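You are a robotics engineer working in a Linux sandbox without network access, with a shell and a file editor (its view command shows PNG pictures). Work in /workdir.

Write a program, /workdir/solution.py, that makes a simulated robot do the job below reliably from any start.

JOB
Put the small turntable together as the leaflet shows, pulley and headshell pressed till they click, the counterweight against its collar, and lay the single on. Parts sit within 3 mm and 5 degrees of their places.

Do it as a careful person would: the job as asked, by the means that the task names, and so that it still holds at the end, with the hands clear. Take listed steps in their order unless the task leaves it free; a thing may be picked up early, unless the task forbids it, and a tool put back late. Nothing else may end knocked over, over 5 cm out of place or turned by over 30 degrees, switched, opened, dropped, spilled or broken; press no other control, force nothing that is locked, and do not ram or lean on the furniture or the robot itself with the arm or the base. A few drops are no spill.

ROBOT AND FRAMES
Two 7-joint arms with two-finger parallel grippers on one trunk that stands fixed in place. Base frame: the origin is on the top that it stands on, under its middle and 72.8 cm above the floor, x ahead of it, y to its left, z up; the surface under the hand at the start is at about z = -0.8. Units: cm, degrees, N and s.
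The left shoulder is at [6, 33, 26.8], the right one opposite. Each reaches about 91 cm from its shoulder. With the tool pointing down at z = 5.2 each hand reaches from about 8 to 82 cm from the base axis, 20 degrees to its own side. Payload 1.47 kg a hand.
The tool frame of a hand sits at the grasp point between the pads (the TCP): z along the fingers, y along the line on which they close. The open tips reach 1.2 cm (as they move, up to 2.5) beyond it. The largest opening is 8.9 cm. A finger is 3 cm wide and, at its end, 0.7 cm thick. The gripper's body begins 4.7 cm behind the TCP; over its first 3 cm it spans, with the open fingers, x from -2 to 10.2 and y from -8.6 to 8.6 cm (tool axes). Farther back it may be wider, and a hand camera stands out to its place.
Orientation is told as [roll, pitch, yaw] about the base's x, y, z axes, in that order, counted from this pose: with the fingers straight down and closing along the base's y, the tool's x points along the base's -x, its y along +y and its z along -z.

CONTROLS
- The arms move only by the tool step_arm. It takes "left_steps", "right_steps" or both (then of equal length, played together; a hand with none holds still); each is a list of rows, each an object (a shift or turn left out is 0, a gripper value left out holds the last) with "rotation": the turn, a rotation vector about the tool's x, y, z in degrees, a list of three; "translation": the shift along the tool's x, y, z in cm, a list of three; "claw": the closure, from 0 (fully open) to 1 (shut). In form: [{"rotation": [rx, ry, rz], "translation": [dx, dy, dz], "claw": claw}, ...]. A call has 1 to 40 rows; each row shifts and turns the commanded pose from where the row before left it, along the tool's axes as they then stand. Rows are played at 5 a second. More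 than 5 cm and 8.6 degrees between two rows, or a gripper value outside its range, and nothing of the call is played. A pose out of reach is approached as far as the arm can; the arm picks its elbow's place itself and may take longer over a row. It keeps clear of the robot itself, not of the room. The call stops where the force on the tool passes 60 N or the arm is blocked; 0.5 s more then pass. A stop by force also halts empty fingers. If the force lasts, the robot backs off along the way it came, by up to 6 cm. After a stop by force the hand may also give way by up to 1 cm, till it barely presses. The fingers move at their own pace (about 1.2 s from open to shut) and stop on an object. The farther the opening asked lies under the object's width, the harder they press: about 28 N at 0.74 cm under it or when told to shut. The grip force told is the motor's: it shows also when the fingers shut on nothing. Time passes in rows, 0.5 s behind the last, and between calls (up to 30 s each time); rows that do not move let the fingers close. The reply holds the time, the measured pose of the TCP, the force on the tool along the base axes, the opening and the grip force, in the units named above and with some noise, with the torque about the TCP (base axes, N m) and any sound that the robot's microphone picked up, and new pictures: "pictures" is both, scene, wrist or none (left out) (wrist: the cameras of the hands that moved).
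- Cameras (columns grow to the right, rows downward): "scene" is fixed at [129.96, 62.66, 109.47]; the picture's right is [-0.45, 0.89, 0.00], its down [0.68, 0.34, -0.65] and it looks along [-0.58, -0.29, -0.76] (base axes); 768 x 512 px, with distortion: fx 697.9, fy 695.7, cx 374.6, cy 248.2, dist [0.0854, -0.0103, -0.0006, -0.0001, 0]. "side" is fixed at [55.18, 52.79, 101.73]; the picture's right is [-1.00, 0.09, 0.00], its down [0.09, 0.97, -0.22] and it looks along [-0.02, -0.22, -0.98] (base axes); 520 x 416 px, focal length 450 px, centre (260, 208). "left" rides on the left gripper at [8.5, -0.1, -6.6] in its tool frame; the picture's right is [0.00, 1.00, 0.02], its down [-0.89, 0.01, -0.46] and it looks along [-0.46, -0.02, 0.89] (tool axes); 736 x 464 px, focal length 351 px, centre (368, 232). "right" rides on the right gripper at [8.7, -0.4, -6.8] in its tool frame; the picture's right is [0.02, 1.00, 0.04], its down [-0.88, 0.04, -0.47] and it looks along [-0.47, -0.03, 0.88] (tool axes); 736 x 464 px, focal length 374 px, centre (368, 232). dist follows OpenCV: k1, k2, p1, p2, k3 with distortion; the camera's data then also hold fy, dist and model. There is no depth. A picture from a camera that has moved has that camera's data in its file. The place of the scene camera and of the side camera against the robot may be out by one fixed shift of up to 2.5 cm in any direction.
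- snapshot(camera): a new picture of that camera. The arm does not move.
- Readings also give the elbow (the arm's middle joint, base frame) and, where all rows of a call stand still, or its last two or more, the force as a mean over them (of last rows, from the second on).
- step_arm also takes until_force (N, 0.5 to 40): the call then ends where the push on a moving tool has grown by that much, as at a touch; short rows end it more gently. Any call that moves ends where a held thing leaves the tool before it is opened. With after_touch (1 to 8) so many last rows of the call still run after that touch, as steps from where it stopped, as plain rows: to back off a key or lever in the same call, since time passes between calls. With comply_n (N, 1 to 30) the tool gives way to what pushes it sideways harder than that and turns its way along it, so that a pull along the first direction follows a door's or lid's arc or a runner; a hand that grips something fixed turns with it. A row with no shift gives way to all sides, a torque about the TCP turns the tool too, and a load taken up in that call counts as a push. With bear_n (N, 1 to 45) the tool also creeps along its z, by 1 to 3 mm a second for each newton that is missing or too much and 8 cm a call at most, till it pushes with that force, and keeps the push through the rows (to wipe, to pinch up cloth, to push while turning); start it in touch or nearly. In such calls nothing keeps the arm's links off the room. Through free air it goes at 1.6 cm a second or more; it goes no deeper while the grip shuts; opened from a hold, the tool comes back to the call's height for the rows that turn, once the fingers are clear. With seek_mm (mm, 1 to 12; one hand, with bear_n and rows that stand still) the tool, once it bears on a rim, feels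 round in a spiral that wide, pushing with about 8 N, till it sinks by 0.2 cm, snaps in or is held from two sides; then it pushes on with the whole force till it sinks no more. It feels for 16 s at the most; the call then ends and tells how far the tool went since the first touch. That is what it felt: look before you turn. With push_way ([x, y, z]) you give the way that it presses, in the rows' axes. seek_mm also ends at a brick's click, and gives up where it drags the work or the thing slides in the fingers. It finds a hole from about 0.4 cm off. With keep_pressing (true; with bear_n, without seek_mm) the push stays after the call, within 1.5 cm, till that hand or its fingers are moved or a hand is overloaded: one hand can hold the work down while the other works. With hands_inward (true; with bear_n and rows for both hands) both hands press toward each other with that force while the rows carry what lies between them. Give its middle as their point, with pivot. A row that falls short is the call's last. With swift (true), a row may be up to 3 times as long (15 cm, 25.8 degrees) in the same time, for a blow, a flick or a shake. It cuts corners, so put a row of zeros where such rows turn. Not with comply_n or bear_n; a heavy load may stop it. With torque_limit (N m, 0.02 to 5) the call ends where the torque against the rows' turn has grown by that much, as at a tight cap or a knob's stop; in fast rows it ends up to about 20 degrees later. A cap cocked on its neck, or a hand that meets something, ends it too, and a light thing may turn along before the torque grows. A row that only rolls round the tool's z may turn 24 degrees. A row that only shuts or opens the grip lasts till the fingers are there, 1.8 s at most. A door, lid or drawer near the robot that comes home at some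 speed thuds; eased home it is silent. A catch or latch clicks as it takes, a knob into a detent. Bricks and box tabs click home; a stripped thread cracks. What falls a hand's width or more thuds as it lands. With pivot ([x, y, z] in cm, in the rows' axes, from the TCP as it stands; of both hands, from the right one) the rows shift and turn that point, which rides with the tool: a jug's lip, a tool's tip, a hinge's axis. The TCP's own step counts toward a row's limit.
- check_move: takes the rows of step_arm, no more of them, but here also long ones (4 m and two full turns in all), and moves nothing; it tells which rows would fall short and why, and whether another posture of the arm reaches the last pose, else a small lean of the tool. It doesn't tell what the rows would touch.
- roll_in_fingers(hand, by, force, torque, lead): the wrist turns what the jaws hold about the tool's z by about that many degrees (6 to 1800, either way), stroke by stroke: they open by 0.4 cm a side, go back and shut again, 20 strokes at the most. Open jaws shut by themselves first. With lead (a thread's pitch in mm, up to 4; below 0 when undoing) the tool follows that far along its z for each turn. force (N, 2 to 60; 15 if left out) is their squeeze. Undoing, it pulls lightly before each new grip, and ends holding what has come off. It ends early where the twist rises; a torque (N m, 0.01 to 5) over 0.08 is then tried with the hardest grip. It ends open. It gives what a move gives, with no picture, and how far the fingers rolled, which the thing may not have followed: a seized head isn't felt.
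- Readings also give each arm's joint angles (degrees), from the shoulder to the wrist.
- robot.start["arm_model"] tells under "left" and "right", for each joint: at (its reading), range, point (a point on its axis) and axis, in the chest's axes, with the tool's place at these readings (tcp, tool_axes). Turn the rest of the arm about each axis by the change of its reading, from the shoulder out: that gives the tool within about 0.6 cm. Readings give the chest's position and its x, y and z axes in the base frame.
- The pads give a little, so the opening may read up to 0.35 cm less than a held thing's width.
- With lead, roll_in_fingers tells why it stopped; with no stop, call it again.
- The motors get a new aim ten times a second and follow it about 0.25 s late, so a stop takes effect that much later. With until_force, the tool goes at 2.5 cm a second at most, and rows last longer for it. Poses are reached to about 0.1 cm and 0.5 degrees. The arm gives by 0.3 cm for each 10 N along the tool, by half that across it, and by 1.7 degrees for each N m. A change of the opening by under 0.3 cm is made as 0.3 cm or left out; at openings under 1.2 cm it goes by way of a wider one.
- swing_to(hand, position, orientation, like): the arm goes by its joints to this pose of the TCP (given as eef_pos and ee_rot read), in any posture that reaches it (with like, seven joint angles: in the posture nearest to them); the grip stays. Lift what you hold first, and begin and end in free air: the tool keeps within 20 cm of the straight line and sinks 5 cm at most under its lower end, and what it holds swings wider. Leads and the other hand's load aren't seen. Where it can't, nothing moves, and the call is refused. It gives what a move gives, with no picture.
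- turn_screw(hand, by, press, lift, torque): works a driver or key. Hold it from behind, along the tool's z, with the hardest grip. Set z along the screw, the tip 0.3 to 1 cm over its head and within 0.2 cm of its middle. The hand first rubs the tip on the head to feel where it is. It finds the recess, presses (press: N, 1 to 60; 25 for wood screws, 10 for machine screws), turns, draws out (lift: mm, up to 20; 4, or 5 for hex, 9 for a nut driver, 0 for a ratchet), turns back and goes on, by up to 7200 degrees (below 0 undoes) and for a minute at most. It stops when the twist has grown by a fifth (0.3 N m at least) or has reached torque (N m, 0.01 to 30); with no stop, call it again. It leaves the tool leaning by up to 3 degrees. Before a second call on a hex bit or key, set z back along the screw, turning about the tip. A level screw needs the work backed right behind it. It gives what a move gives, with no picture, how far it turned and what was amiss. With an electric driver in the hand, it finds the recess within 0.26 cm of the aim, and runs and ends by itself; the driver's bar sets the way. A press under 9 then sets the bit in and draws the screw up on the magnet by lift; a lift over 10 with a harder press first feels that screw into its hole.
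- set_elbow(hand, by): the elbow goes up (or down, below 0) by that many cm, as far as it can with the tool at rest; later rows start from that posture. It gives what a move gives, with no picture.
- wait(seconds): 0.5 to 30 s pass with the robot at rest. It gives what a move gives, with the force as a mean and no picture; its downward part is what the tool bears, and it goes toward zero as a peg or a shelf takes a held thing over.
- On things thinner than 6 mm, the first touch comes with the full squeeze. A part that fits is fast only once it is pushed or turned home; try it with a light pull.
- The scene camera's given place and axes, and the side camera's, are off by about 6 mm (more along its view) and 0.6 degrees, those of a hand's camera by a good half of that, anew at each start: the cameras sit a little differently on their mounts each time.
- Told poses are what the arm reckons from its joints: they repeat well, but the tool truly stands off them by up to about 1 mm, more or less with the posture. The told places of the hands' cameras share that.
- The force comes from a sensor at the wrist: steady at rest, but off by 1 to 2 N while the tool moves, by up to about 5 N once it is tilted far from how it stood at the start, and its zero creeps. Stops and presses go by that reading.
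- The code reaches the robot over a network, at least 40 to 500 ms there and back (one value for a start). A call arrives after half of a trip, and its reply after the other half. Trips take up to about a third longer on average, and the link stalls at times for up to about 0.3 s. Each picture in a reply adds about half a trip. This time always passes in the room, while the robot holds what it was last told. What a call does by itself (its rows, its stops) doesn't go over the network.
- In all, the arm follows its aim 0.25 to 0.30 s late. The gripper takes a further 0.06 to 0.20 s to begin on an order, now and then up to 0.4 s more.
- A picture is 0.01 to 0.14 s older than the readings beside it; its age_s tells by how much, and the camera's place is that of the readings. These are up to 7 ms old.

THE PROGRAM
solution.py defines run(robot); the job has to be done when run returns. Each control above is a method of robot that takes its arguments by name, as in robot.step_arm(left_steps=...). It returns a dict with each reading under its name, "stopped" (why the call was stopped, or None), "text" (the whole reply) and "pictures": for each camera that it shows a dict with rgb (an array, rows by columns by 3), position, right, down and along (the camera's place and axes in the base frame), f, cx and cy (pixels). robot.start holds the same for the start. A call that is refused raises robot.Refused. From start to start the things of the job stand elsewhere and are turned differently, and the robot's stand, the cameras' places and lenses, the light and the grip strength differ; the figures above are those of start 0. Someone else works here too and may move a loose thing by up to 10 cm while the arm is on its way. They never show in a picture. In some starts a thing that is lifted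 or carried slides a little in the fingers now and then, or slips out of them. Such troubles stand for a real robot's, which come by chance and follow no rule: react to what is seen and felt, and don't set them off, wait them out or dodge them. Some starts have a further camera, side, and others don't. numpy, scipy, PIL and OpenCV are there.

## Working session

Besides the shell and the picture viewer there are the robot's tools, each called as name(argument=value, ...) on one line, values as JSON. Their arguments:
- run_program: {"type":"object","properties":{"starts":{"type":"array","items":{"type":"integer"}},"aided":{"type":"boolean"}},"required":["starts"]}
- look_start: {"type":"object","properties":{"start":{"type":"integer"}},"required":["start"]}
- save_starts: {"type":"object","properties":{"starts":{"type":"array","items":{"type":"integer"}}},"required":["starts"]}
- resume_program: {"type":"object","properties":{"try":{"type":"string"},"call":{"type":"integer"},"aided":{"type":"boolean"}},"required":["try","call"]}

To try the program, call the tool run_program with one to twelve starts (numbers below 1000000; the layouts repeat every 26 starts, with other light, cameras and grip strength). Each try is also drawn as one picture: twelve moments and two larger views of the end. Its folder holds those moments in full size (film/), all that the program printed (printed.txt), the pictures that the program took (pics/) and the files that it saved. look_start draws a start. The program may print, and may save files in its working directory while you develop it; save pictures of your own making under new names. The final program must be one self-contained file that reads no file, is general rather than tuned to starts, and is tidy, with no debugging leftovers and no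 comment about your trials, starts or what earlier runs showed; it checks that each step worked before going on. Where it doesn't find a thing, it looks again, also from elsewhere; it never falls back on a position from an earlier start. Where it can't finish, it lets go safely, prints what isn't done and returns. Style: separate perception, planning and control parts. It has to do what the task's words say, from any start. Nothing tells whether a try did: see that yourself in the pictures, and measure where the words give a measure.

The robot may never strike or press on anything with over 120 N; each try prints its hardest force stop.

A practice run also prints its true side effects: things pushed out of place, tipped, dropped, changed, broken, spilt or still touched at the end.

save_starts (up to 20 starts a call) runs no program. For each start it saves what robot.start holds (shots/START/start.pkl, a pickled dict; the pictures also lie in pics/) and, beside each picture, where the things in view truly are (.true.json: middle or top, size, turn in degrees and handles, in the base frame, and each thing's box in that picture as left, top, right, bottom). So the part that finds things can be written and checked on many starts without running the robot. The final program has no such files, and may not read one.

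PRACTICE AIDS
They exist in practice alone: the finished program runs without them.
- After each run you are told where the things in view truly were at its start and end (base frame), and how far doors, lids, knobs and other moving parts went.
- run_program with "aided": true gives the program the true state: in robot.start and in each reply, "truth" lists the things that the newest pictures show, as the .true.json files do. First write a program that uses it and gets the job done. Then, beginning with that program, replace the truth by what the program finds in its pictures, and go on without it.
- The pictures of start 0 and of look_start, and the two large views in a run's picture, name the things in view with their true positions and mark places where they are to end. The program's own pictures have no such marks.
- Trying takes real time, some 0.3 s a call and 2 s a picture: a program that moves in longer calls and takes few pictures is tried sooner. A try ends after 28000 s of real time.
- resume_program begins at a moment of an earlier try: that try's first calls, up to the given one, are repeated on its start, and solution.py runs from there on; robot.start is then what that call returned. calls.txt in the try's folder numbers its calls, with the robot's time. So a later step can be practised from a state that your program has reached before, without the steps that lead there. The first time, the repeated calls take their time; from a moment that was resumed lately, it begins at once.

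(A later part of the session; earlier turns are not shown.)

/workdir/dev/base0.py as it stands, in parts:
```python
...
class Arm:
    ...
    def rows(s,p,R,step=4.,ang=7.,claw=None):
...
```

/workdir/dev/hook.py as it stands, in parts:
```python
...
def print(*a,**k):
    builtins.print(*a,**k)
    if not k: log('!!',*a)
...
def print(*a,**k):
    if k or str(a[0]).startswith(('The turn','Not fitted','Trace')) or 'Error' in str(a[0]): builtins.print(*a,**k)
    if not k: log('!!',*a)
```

run_program(starts=[337,312,313,314,315,316,317,318,319,320])

```text
start 337: the program ran to its end; ended at 703 s after 398 calls; force stops 0; side effects: none; picture: runs/057_start337/film.png
truly, at the start (base frame, cm): turntable plinth middle [52.4, 18.1, 5.2], turned -87.0 degrees; idler wheel middle [64.6, 42.3, 0.7], turned -38.0 degrees; platter hub middle [80.2, 36.5, 3.2], turned -83.0 degrees; teal platter middle [28.3, 20.3, 3.3], turned 67.0 degrees; tone arm middle [16.0, 24.3, 4.7], turned -176.0 degrees; counterweight middle [40.6, 36.2, 1.8], turned -176.0 degrees; centre adaptor middle [68.9, 39.3, 1.3], turned 80.0 degrees; vinyl single middle [78.2, 23.7, 3.1], turned -16.0 degrees; motor pulley middle [53.1, 36.3, 1.3], turned 65.0 degrees; headshell middle [31.0, 34.0, 1.6], turned -128.0 degrees; leaflet middle [50.1, -9.5, 12.9], turned -178.0 degrees; red work board middle [52.2, 25.7, 2.9], turned -176.0 degrees
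truly, at the end (base frame, cm): turntable plinth middle [52.5, 18.2, 5.2], turned -86.0 degrees; idler wheel middle [49.6, 24.8, 6.9], turned -41.0 degrees; platter hub middle [52.2, 21.6, 7.2], turned 171.0 degrees; teal platter middle [52.2, 21.6, 8.2], turned 110.0 degrees; tone arm middle [55.5, 8.8, 8.4], turned -85.0 degrees; counterweight middle [61.9, 9.3, 9.3], turned -85.0 degrees; centre adaptor middle [52.3, 21.6, 9.4], turned 99.0 degrees; vinyl single middle [52.3, 21.6, 8.8], turned -81.0 degrees; headshell middle [46.3, 7.3, 9.1], turned -85.0 degrees; leaflet middle [50.1, -9.5, 12.9], turned -178.0 degrees; red work board middle [52.2, 25.7, 2.9], turned -176.0 degrees
headshell: it did not go on
The turntable is put together.

start 312: the program ran to its end; ended at 618 s after 349 calls; force stops 0; side effects: none; picture: runs/057_start312/film.png
truly, at the start (base frame, cm): turntable plinth middle [60.4, 20.5, 5.0], turned 3.0 degrees; idler wheel middle [59.6, 36.1, 0.6], turned -173.0 degrees; platter hub middle [82.8, 33.8, 2.7], turned -99.0 degrees; teal platter middle [34.2, 18.0, 2.8], turned 49.0 degrees; tone arm middle [22.1, 22.6, 4.2], turned -179.0 degrees; counterweight middle [47.2, 33.2, 1.3], turned 180.0 degrees; centre adaptor middle [68.8, 37.9, 0.5], turned 60.0 degrees; vinyl single middle [84.2, 18.9, 2.7], turned 180.0 degrees; motor pulley middle [62.5, 34.9, 0.8], turned 59.0 degrees; headshell middle [37.0, 32.6, 1.2], turned 72.0 degrees; leaflet middle [60.3, -10.4, 12.5], turned 178.0 degrees; red work board middle [58.3, 22.2, 2.5], turned -179.0 degrees
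truly, at the end (base frame, cm): turntable plinth middle [60.4, 20.5, 5.0], turned 3.0 degrees; idler wheel middle [53.6, 17.7, 6.5], turned -143.0 degrees; platter hub middle [56.9, 20.3, 6.9], turned -53.0 degrees; teal platter middle [56.9, 20.2, 7.9], turned 32.0 degrees; tone arm middle [69.7, 23.2, 8.4], turned 3.0 degrees; counterweight middle [69.4, 29.6, 9.3], turned 3.0 degrees; centre adaptor middle [56.9, 20.3, 9.1], turned -42.0 degrees; vinyl single middle [56.8, 20.3, 8.5], turned -99.0 degrees; motor pulley middle [51.8, 16.3, 6.4], turned 108.0 degrees; headshell middle [70.9, 13.9, 9.2], turned 3.0 degrees; red work board middle [58.3, 22.2, 2.5], turned -179.0 degrees; leaflet middle [60.3, -10.4, 12.5], turned 178.0 degrees
single: it slipped out of the fingers
The turntable is put together.

start 313: the program ran to its end; ended at 569 s after 316 calls; force stops 0; side effects: none; picture: runs/057_start313/film.png
truly, at the start (base frame, cm): turntable plinth middle [54.4, 13.3, 5.2], turned -170.0 degrees; idler wheel middle [26.5, 29.2, 0.8], turned 129.0 degrees; platter hub middle [78.4, 32.4, 2.9], turned 0.0 degrees; teal platter middle [30.1, 14.4, 3.0], turned 53.0 degrees; tone arm middle [18.1, 19.2, 4.4], turned 180.0 degrees; counterweight middle [43.5, 29.3, 1.5], turned 180.0 degrees; centre adaptor middle [56.2, 29.6, 1.0], turned 62.0 degrees; vinyl single middle [80.1, 14.1, 2.9], turned 169.0 degrees; motor pulley middle [47.6, 31.4, 1.0], turned -2.0 degrees; headshell middle [33.1, 28.2, 1.4], turned 24.0 degrees; leaflet middle [50.4, -13.3, 12.7], turned 171.0 degrees; red work board middle [54.3, 18.0, 2.7], turned 180.0 degrees
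truly, at the end (base frame, cm): turntable plinth middle [54.4, 13.3, 5.2], turned -170.0 degrees; idler wheel middle [60.8, 16.8, 6.7], turned 159.0 degrees; platter hub middle [57.9, 13.9, 7.1], turned 21.0 degrees; teal platter middle [57.9, 13.9, 8.1], turned 103.0 degrees; tone arm middle [45.5, 9.4, 8.6], turned -170.0 degrees; counterweight middle [46.6, 3.1, 9.5], turned -170.0 degrees; centre adaptor middle [57.9, 13.9, 9.3], turned 52.0 degrees; vinyl single middle [57.9, 14.0, 8.7], turned 108.0 degrees; motor pulley middle [62.5, 18.4, 6.6], turned 41.0 degrees; headshell middle [43.3, 18.5, 9.4], turned -170.0 degrees; red work board middle [54.4, 18.0, 2.7], turned 180.0 degrees; leaflet middle [50.4, -13.3, 12.7], turned 171.0 degrees
The turntable is put together.

start 314: the program ran to its end; ended at 607 s after 331 calls; force stops 0; side effects: none; picture: runs/057_start314/film.png
truly, at the start (base frame, cm): turntable plinth middle [53.5, 18.2, 5.3], turned -163.0 degrees; idler wheel middle [55.8, 37.2, 0.9], turned 162.0 degrees; platter hub middle [79.5, 38.2, 3.0], turned 153.0 degrees; teal platter middle [29.2, 18.1, 3.1], turned 101.0 degrees; tone arm middle [17.0, 22.3, 4.5], turned -177.0 degrees; counterweight middle [41.7, 33.7, 1.6], turned -177.0 degrees; centre adaptor middle [71.5, 39.6, 0.8], turned 79.0 degrees; vinyl single middle [79.1, 20.5, 3.0], turned 15.0 degrees; motor pulley middle [47.7, 36.2, 1.1], turned -124.0 degrees; headshell middle [31.2, 31.7, 1.5], turned -88.0 degrees; leaflet middle [53.8, -4.3, 12.8], turned -178.0 degrees; red work board middle [53.2, 23.1, 2.8], turned -177.0 degrees
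truly, at the end (base frame, cm): turntable plinth middle [53.5, 18.2, 5.3], turned -163.0 degrees; idler wheel middle [59.4, 22.5, 6.8], turned -150.0 degrees; platter hub middle [56.9, 19.2, 7.2], turned 177.0 degrees; teal platter middle [56.9, 19.2, 8.2], turned 158.0 degrees; tone arm middle [45.1, 13.3, 8.7], turned -163.0 degrees; counterweight middle [47.0, 7.1, 9.6], turned -163.0 degrees; centre adaptor middle [56.8, 19.2, 9.4], turned 118.0 degrees; vinyl single middle [56.8, 19.3, 8.8], turned -4.0 degrees; motor pulley middle [60.8, 24.3, 6.7], turned -87.0 degrees; headshell middle [41.8, 22.0, 9.5], turned -163.0 degrees; red work board middle [53.2, 23.1, 2.8], turned -177.0 degrees; leaflet middle [53.8, -4.3, 12.8], turned -178.0 degrees
counterweight: it slipped out of the fingers
The turntable is put together.

start 315: the program ran to its end; ended at 607 s after 329 calls; force stops 0; side effects: none; picture: runs/057_start315/film.png
truly, at the start (base frame, cm): turntable plinth middle [57.2, 10.0, 5.2], turned 170.0 degrees; idler wheel middle [49.7, 33.8, -0.1], turned 36.0 degrees; platter hub middle [79.2, 25.9, 2.9], turned 179.0 degrees; teal platter middle [34.3, 11.8, 3.0], turned 12.0 degrees; tone arm middle [22.4, 16.8, 4.3], turned 179.0 degrees; counterweight middle [47.8, 26.5, 1.4], turned 179.0 degrees; centre adaptor middle [69.7, 25.0, 1.0], turned -62.0 degrees; vinyl single middle [84.3, 10.8, 2.8], turned -4.0 degrees; motor pulley middle [53.3, 26.0, 1.0], turned -41.0 degrees; headshell middle [39.0, 25.3, 1.3], turned -142.0 degrees; leaflet middle [57.3, -15.3, 12.6], turned 175.0 degrees; red work board middle [58.5, 15.1, 2.6], turned 179.0 degrees
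truly, at the end (base frame, cm): turntable plinth middle [57.2, 10.0, 5.2], turned 170.0 degrees; idler wheel middle [64.4, 11.1, 6.7], turned -5.0 degrees; platter hub middle [60.7, 9.4, 7.1], turned -151.0 degrees; teal platter middle [60.7, 9.3, 8.1], turned -10.0 degrees; tone arm middle [47.5, 9.5, 8.5], turned 170.0 degrees; counterweight middle [46.4, 3.2, 9.4], turned 170.0 degrees; centre adaptor middle [60.7, 9.4, 9.3], turned -79.0 degrees; vinyl single middle [60.6, 9.4, 8.6], turned -22.0 degrees; motor pulley middle [66.5, 12.1, 6.6], turned -1.0 degrees; headshell middle [48.5, 18.8, 9.3], turned 170.0 degrees; red work board middle [58.6, 15.1, 2.6], turned 179.0 degrees; leaflet middle [57.3, -15.3, 12.6], turned 175.0 degrees
pulley: it slipped out of the fingers
The turntable is put together.

start 316: the program ran to its end; ended at 598 s after 323 calls; force stops 0; side effects: none; picture: runs/057_start316/film.png
truly, at the start (base frame, cm): turntable plinth middle [56.7, 17.8, 5.4], turned -169.0 degrees; idler wheel middle [74.4, 38.0, 1.0], turned 31.0 degrees; platter hub middle [81.9, 37.3, 3.1], turned 143.0 degrees; teal platter middle [34.4, 15.8, 3.2], turned 117.0 degrees; tone arm middle [21.9, 19.2, 4.6], turned -173.0 degrees; counterweight middle [45.9, 32.3, 1.7], turned -173.0 degrees; centre adaptor middle [67.9, 35.2, 1.2], turned -29.0 degrees; vinyl single middle [84.1, 21.4, 3.1], turned 29.0 degrees; motor pulley middle [61.0, 37.3, 1.2], turned -143.0 degrees; headshell middle [37.5, 32.7, 1.6], turned 55.0 degrees; leaflet middle [62.3, -9.3, 12.9], turned -167.0 degrees; red work board middle [58.0, 22.4, 2.9], turned -173.0 degrees
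truly, at the end (base frame, cm): turntable plinth middle [56.7, 17.8, 5.4], turned -169.0 degrees; idler wheel middle [63.1, 21.4, 6.9], turned 102.0 degrees; platter hub middle [60.1, 18.5, 7.3], turned 157.0 degrees; teal platter middle [60.1, 18.5, 8.3], turned 119.0 degrees; tone arm middle [47.8, 13.8, 8.8], turned -169.0 degrees; counterweight middle [49.0, 7.5, 9.7], turned -169.0 degrees; centre adaptor middle [60.1, 18.5, 9.5], turned -51.0 degrees; vinyl single middle [60.0, 18.5, 8.9], turned 27.0 degrees; motor pulley middle [64.6, 23.1, 6.8], turned 165.0 degrees; headshell middle [45.4, 22.8, 9.6], turned -169.0 degrees; red work board middle [58.0, 22.4, 2.9], turned -173.0 degrees; leaflet middle [62.3, -9.3, 12.9], turned -167.0 degrees
The turntable is put together.

start 317: the program ran to its end; ended at 533 s after 308 calls; force stops 0; side effects: none; picture: runs/057_start317/film.png
truly, at the start (base frame, cm): turntable plinth middle [58.5, 12.6, 5.4], turned 172.0 degrees; idler wheel middle [60.6, 29.6, 1.0], turned 97.0 degrees; platter hub middle [83.4, 32.2, 3.1], turned 179.0 degrees; teal platter middle [35.5, 12.8, 3.2], turned 128.0 degrees; tone arm middle [23.3, 17.1, 4.6], turned -178.0 degrees; counterweight middle [48.2, 28.3, 1.7], turned -178.0 degrees; centre adaptor middle [69.2, 29.0, 1.2], turned 153.0 degrees; vinyl single middle [85.5, 14.7, 3.1], turned 2.0 degrees; motor pulley middle [57.4, 28.1, 1.2], turned -134.0 degrees; headshell middle [39.1, 30.3, 1.6], turned 84.0 degrees; leaflet middle [62.4, -15.7, 12.9], turned -172.0 degrees; red work board middle [59.5, 17.5, 2.9], turned -178.0 degrees
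truly, at the end (base frame, cm): turntable plinth middle [58.5, 12.6, 5.4], turned 172.0 degrees; idler wheel middle [65.7, 14.0, 6.9], turned 122.0 degrees; platter hub middle [62.0, 12.1, 7.3], turned -153.0 degrees; teal platter middle [62.0, 12.1, 8.3], turned 107.0 degrees; tone arm middle [48.8, 11.8, 8.8], turned 171.0 degrees; counterweight middle [47.8, 5.5, 9.7], turned 171.0 degrees; centre adaptor middle [62.0, 12.1, 9.5], turned 142.0 degrees; vinyl single middle [62.0, 12.2, 8.9], turned -56.0 degrees; motor pulley middle [67.7, 15.0, 6.8], turned -141.0 degrees; headshell middle [49.5, 21.1, 9.6], turned 171.0 degrees; red work board middle [59.6, 17.5, 2.9], turned -178.0 degrees; leaflet middle [62.4, -15.7, 12.9], turned -172.0 degrees
The turntable is put together.

start 318: the program ran to its end; ended at 602 s after 315 calls; force stops 0; side effects: none; picture: runs/057_start318/film.png
truly, at the start (base frame, cm): turntable plinth middle [55.1, 10.8, 5.3], turned 174.0 degrees; idler wheel middle [57.2, 30.0, 0.9], turned -36.0 degrees; platter hub middle [77.4, 31.3, 2.1], turned 142.0 degrees; teal platter middle [32.4, 13.3, 3.1], turned 82.0 degrees; tone arm middle [20.5, 18.5, 4.5], turned 178.0 degrees; counterweight middle [46.2, 27.8, 1.6], turned 178.0 degrees; centre adaptor middle [69.6, 26.0, 1.1], turned 33.0 degrees; vinyl single middle [82.3, 11.5, 2.9], turned -168.0 degrees; motor pulley middle [48.9, 29.9, 1.1], turned 99.0 degrees; headshell middle [35.3, 28.2, 1.4], turned -20.0 degrees; leaflet middle [51.7, -17.1, 12.7], turned 179.0 degrees; red work board middle [56.7, 16.2, 2.7], turned 178.0 degrees
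truly, at the end (base frame, cm): turntable plinth middle [55.1, 10.8, 5.3], turned 174.0 degrees; idler wheel middle [62.2, 12.5, 6.8], turned -3.0 degrees; platter hub middle [58.6, 10.4, 7.2], turned 73.0 degrees; teal platter middle [58.6, 10.4, 8.2], turned 57.0 degrees; tone arm middle [45.4, 9.6, 8.7], turned 174.0 degrees; counterweight middle [44.8, 3.3, 9.5], turned 174.0 degrees; centre adaptor middle [58.6, 10.4, 9.4], turned 19.0 degrees; vinyl single middle [58.5, 10.5, 8.7], turned 177.0 degrees; motor pulley middle [64.2, 13.6, 6.7], turned 81.0 degrees; headshell middle [45.7, 19.0, 9.4], turned 174.0 degrees; leaflet middle [51.7, -17.1, 12.7], turned 179.0 degrees; red work board middle [56.7, 16.2, 2.7], turned 178.0 degrees
The turntable is put together.

start 319: the program ran to its end; ended at 587 s after 321 calls; force stops 0; side effects: none; picture: runs/057_start319/film.png
truly, at the start (base frame, cm): turntable plinth middle [56.4, 17.7, 4.9], turned 178.0 degrees; idler wheel middle [57.1, 37.2, 0.1], turned 81.0 degrees; platter hub middle [63.9, 31.5, 2.6], turned -123.0 degrees; teal platter middle [33.6, 18.0, 2.7], turned -138.0 degrees; tone arm middle [21.7, 23.0, 4.1], turned 179.0 degrees; counterweight middle [47.1, 32.8, 1.2], turned 179.0 degrees; centre adaptor middle [85.4, 37.3, 0.3], turned -103.0 degrees; vinyl single middle [83.6, 17.4, 2.6], turned 14.0 degrees; motor pulley middle [50.3, 31.9, 0.7], turned 150.0 degrees; headshell middle [38.1, 31.4, 1.1], turned 115.0 degrees; leaflet middle [44.0, -9.8, 12.4], turned -176.0 degrees; red work board middle [57.9, 21.5, 2.4], turned 179.0 degrees
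truly, at the end (base frame, cm): turntable plinth middle [56.4, 17.7, 4.9], turned 178.0 degrees; idler wheel middle [63.3, 19.8, 6.4], turned 2.0 degrees; platter hub middle [59.9, 17.6, 6.8], turned -173.0 degrees; teal platter middle [59.9, 17.5, 7.8], turned -146.0 degrees; tone arm middle [46.8, 15.8, 8.3], turned 179.0 degrees; counterweight middle [46.6, 9.4, 9.2], turned 179.0 degrees; centre adaptor middle [59.8, 17.6, 9.0], turned 173.0 degrees; vinyl single middle [59.8, 17.6, 8.4], turned -39.0 degrees; motor pulley middle [65.2, 21.1, 6.3], turned -172.0 degrees; headshell middle [46.3, 25.1, 9.1], turned 179.0 degrees; red work board middle [57.9, 21.5, 2.4], turned 179.0 degrees; leaflet middle [44.0, -9.8, 12.4], turned -176.0 degrees
truly, parts that move: white player clock key slides from 0 (shut) to 3 (open) mm: -0 at the start, -0 to -0 on the way, -0 at the end; clock reset key slides from 0 (shut) to 3 (open) mm: -0 at the start, -0 to -0 on the way, -0 at the end
The turntable is put together.

start 320: the program ran to its end; ended at 598 s after 345 calls; force stops 0; side effects: none; picture: runs/057_start320/film.png
truly, at the start (base frame, cm): turntable plinth middle [57.3, 9.9, 5.4], turned -170.0 degrees; idler wheel middle [33.1, 24.1, 1.0], turned -85.0 degrees; platter hub middle [78.0, 25.5, 3.1], turned 168.0 degrees; teal platter middle [34.2, 11.4, 3.2], turned -95.0 degrees; tone arm middle [22.7, 17.3, 4.5], turned 175.0 degrees; counterweight middle [48.0, 27.3, 1.6], turned 103.0 degrees; centre adaptor middle [55.3, 25.5, 1.2], turned -75.0 degrees; vinyl single middle [84.0, 6.7, 3.0], turned 1.0 degrees; motor pulley middle [53.5, 31.4, 0.3], turned 143.0 degrees; headshell middle [39.0, 27.1, 1.5],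 turned 143.0 degrees; leaflet middle [56.1, -18.8, 12.8], turned 176.0 degrees; red work board middle [58.6, 12.9, 2.8], turned 175.0 degrees
truly, at the end (base frame, cm): turntable plinth middle [57.4, 9.9, 5.4], turned -170.0 degrees; idler wheel middle [63.8, 13.4, 6.9], turned -30.0 degrees; platter hub middle [60.8, 10.5, 7.3], turned -128.0 degrees; teal platter middle [60.8, 10.5, 8.3], turned -98.0 degrees; tone arm middle [48.4, 6.1, 8.7], turned -170.0 degrees; counterweight middle [49.5, -0.2, 9.6], turned -170.0 degrees; centre adaptor middle [60.8, 10.5, 9.5], turned -90.0 degrees; vinyl single middle [60.8, 10.6, 8.8], turned -40.0 degrees; motor pulley middle [65.4, 15.0, 6.8], turned 177.0 degrees; headshell middle [46.2, 15.2, 9.5], turned -170.0 degrees; red work board middle [58.7, 12.9, 2.8], turned 175.0 degrees; leaflet middle [56.1, -18.8, 12.8], turned 176.0 degrees
pulley: it is not where it was
The turntable is put together.
```

```bash
cd /workdir; ls runs/057_start337 runs/057_start337/film; tail -5 runs/057_start337/calls.txt | cut -c1-250
```

```text
runs/057_start337:
calls.txt
film
film.png
pics
printed.txt
solution.py

runs/057_start337/film:
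00_0s.png
01_19s.png
02_65s.png
03_100s.png
04_129s.png
05_164s.png
06_212s.png
07_264s.png
08_339s.png
09_472s.png
10_585s.png
11_703s.png
394 696.4 s snapshot
395 698.8 s step_arm
396 699.1 s snapshot
397 702.6 s step_arm
398 702.7 s snapshot
```

View /workdir/runs/057_start337/film.png

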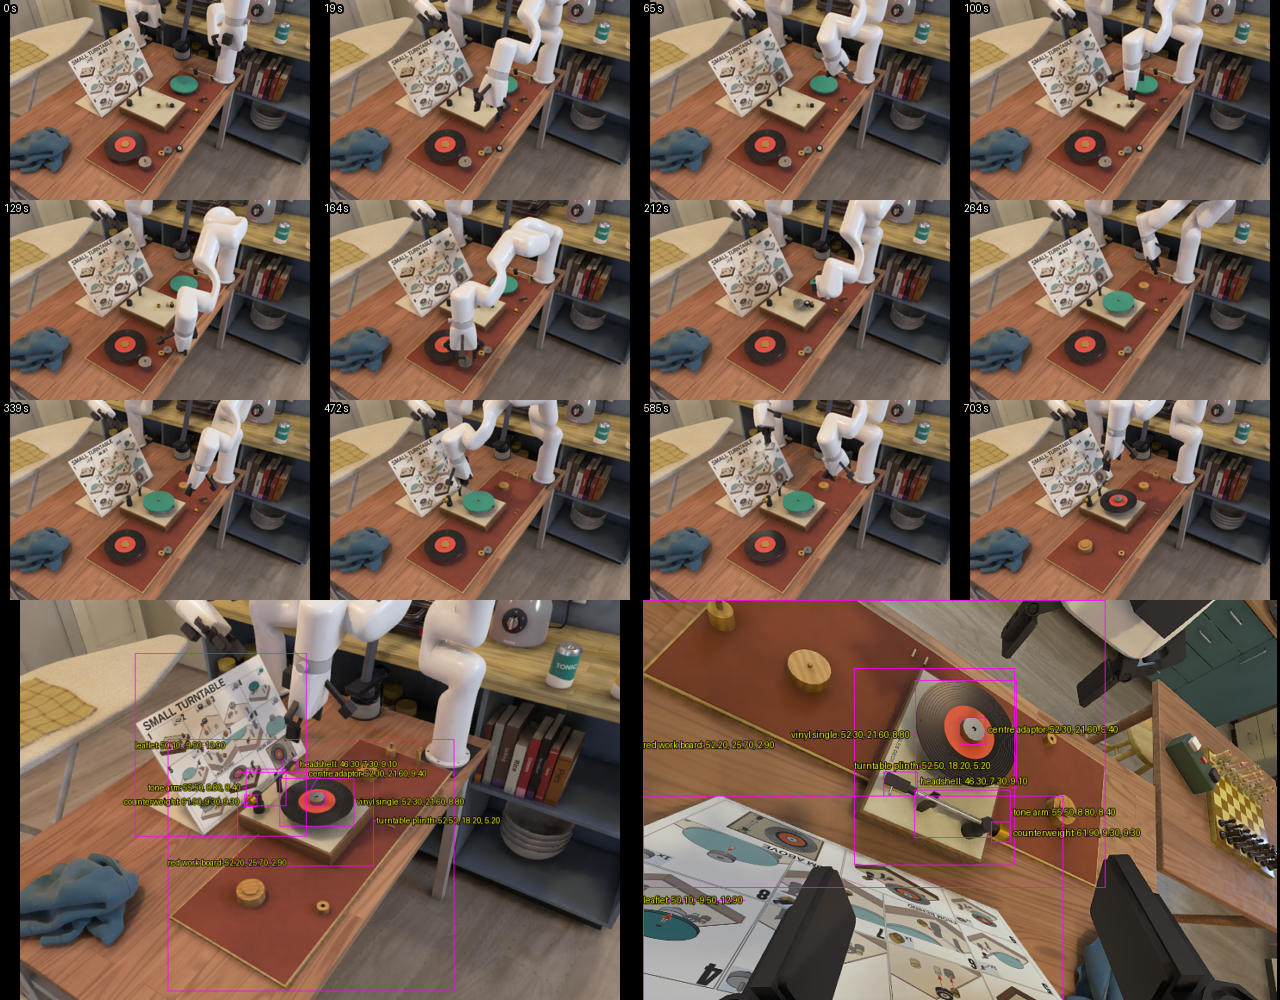

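```bash
cd /workdir && cat > dev/endcheck.py <<'EOF'
import numpy as np,sys
# rows: start, plinth xyz yaw, idler, hub, platter, arm xyz yaw, cw, adaptor, single, pulley, headshell xyz yaw
def check(rows):
    names='idler hub platter arm cw adaptor single pulley head'.split()
    for r in rows.strip().splitlines():
        p=r.split('|');s=p[0];P=np.array(p[1].split(),float);a=np.radians(P[3])
        R=np.array([[np.cos(a),np.sin(a),0],[-np.sin(a),np.cos(a),0],[0,0,1]])
        out=[]
        for n,t in zip(names,p[2:]):
            v=np.array(t.split(),float)
            if not len(v): out.append(n+' -');continue
            d=R@(v[:3]-P[:3]);out.append('%s %5.1f %5.1f %3.1f'%(n[:3],*d)+(' %+.0f'%((v[3]-P[3]+180)%360-180) if len(v)>3 else ''))
        print(s,' | '.join(out))
check(sys.stdin.read())
EOF
python3 dev/endcheck.py <<'EOF'
337|52.5 18.2 5.2 -86|49.6 24.8 6.9|52.2 21.6 7.2|52.2 21.6 8.2|55.5 8.8 8.4 -85|61.9 9.3 9.3|52.3 21.6 9.4|52.3 21.6 8.8||46.3 7.3 9.1 -85
312|60.4 20.5 5.0 3|53.6 17.7 6.5|56.9 20.3 6.9|56.9 20.2 7.9|69.7 23.2 8.4 3|69.4 29.6 9.3|56.9 20.3 9.1|56.8 20.3 8.5|51.8 16.3 6.4|70.9 13.9 9.2 3
313|54.4 13.3 5.2 -170|60.8 16.8 6.7|57.9 13.9 7.1|57.9 13.9 8.1|45.5 9.4 8.6 -170|46.6 3.1 9.5|57.9 13.9 9.3|57.9 14.0 8.7|62.5 18.4 6.6|43.3 18.5 9.4 -170
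314|53.5 18.2 5.3 -163|59.4 22.5 6.8|56.9 19.2 7.2|56.9 19.2 8.2|45.1 13.3 8.7 -163|47.0 7.1 9.6|56.8 19.2 9.4|56.8 19.3 8.8|60.8 24.3 6.7|41.8 22.0 9.5 -163
315|57.2 10.0 5.2 170|64.4 11.1 6.7|60.7 9.4 7.1|60.7 9.3 8.1|47.5 9.5 8.5 170|46.4 3.2 9.4|60.7 9.4 9.3|60.6 9.4 8.6|66.5 12.1 6.6|48.5 18.8 9.3 170
316|56.7 17.8 5.4 -169|63.1 21.4 6.9|60.1 18.5 7.3|60.1 18.5 8.3|47.8 13.8 8.8 -169|49.0 7.5 9.7|60.1 18.5 9.5|60.0 18.5 8.9|64.6 23.1 6.8|45.4 22.8 9.6 -169
317|58.5 12.6 5.4 172|65.7 14.0 6.9|62.0 12.1 7.3|62.0 12.1 8.3|48.8 11.8 8.8 171|47.8 5.5 9.7|62.0 12.1 9.5|62.0 12.2 8.9|67.7 15.0 6.8|49.5 21.1 9.6 171
318|55.1 10.8 5.3 174|62.2 12.5 6.8|58.6 10.4 7.2|58.6 10.4 8.2|45.4 9.6 8.7 174|44.8 3.3 9.5|58.6 10.4 9.4|58.5 10.5 8.7|64.2 13.6 6.7|45.7 19.0 9.4 174
319|56.4 17.7 4.9 178|63.3 19.8 6.4|59.9 17.6 6.8|59.9 17.5 7.8|46.8 15.8 8.3 179|46.6 9.4 9.2|59.8 17.6 9.0|59.8 17.6 8.4|65.2 21.1 6.3|46.3 25.1 9.1 179
320|57.4 9.9 5.4 -170|63.8 13.4 6.9|60.8 10.5 7.3|60.8 10.5 8.3|48.4 6.1 8.7 -170|49.5 -0.2 9.6|60.8 10.5 9.5|60.8 10.6 8.8|65.4 15.0 6.8|46.2 15.2 9.5 -170
EOF
```

```text
337 idl  -6.8  -2.4 1.7 | hub  -3.4  -0.1 2.0 | pla  -3.4  -0.1 3.0 | arm   9.6   2.3 3.2 +1 | cw   9.5   8.8 4.1 | ada  -3.4   0.0 4.2 | sin  -3.4   0.0 3.6 | pulley - | hea  10.4  -6.9 3.9 +1
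312 idl  -6.9  -2.4 1.5 | hub  -3.5  -0.0 1.9 | pla  -3.5  -0.1 2.9 | arm   9.4   2.2 3.4 +0 | cw   9.5   8.6 4.3 | ada  -3.5  -0.0 4.1 | sin  -3.6  -0.0 3.5 | pul  -8.8  -3.7 1.4 | hea  10.1  -7.1 4.2 +0
313 idl  -6.9  -2.3 1.5 | hub  -3.6   0.0 1.9 | pla  -3.6   0.0 2.9 | arm   9.4   2.3 3.4 +0 | cw   9.5   8.7 4.3 | ada  -3.6   0.0 4.1 | sin  -3.6  -0.1 3.5 | pul  -8.9  -3.6 1.4 | hea  10.0  -7.0 4.2 +0
314 idl  -6.9  -2.4 1.5 | hub  -3.5   0.0 1.9 | pla  -3.5   0.0 2.9 | arm   9.5   2.2 3.4 +0 | cw   9.5   8.7 4.3 | ada  -3.4   0.0 4.1 | sin  -3.5  -0.1 3.5 | pul  -8.8  -3.7 1.4 | hea  10.1  -7.1 4.2 +0
315 idl  -6.9  -2.3 1.5 | hub  -3.6  -0.0 1.9 | pla  -3.6   0.1 2.9 | arm   9.5   2.2 3.3 +0 | cw   9.5   8.6 4.2 | ada  -3.6  -0.0 4.1 | sin  -3.5   0.0 3.4 | pul  -8.8  -3.7 1.4 | hea  10.1  -7.2 4.1 +0
316 idl  -7.0  -2.3 1.5 | hub  -3.5  -0.0 1.9 | pla  -3.5  -0.0 2.9 | arm   9.5   2.2 3.4 +0 | cw   9.5   8.6 4.3 | ada  -3.5  -0.0 4.1 | sin  -3.4  -0.1 3.5 | pul  -8.8  -3.7 1.4 | hea  10.1  -7.1 4.2 +0
317 idl  -6.9  -2.4 1.5 | hub  -3.5   0.0 1.9 | pla  -3.5   0.0 2.9 | arm   9.5   2.1 3.4 -1 | cw   9.6   8.5 4.3 | ada  -3.5   0.0 4.1 | sin  -3.5  -0.1 3.5 | pul  -8.8  -3.7 1.4 | hea  10.1  -7.2 4.2 -1
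318 idl  -6.9  -2.4 1.5 | hub  -3.5   0.0 1.9 | pla  -3.5   0.0 2.9 | arm   9.5   2.2 3.4 +0 | cw   9.5   8.5 4.2 | ada  -3.5   0.0 4.1 | sin  -3.4  -0.1 3.4 | pul  -8.8  -3.7 1.4 | hea  10.2  -7.2 4.1 +0
319 idl  -6.8  -2.3 1.5 | hub  -3.5  -0.0 1.9 | pla  -3.5   0.1 2.9 | arm   9.5   2.2 3.4 +1 | cw   9.5   8.6 4.3 | ada  -3.4  -0.0 4.1 | sin  -3.4  -0.0 3.5 | pul  -8.7  -3.7 1.4 | hea  10.4  -7.0 4.2 +1
320 idl  -6.9  -2.3 1.5 | hub  -3.5  -0.0 1.9 | pla  -3.5  -0.0 2.9 | arm   9.5   2.2 3.3 +0 | cw   9.5   8.6 4.2 | ada  -3.5  -0.0 4.1 | sin  -3.5  -0.1 3.4 | pul  -8.8  -3.6 1.4 | hea  10.1  -7.2 4.1 +0
```

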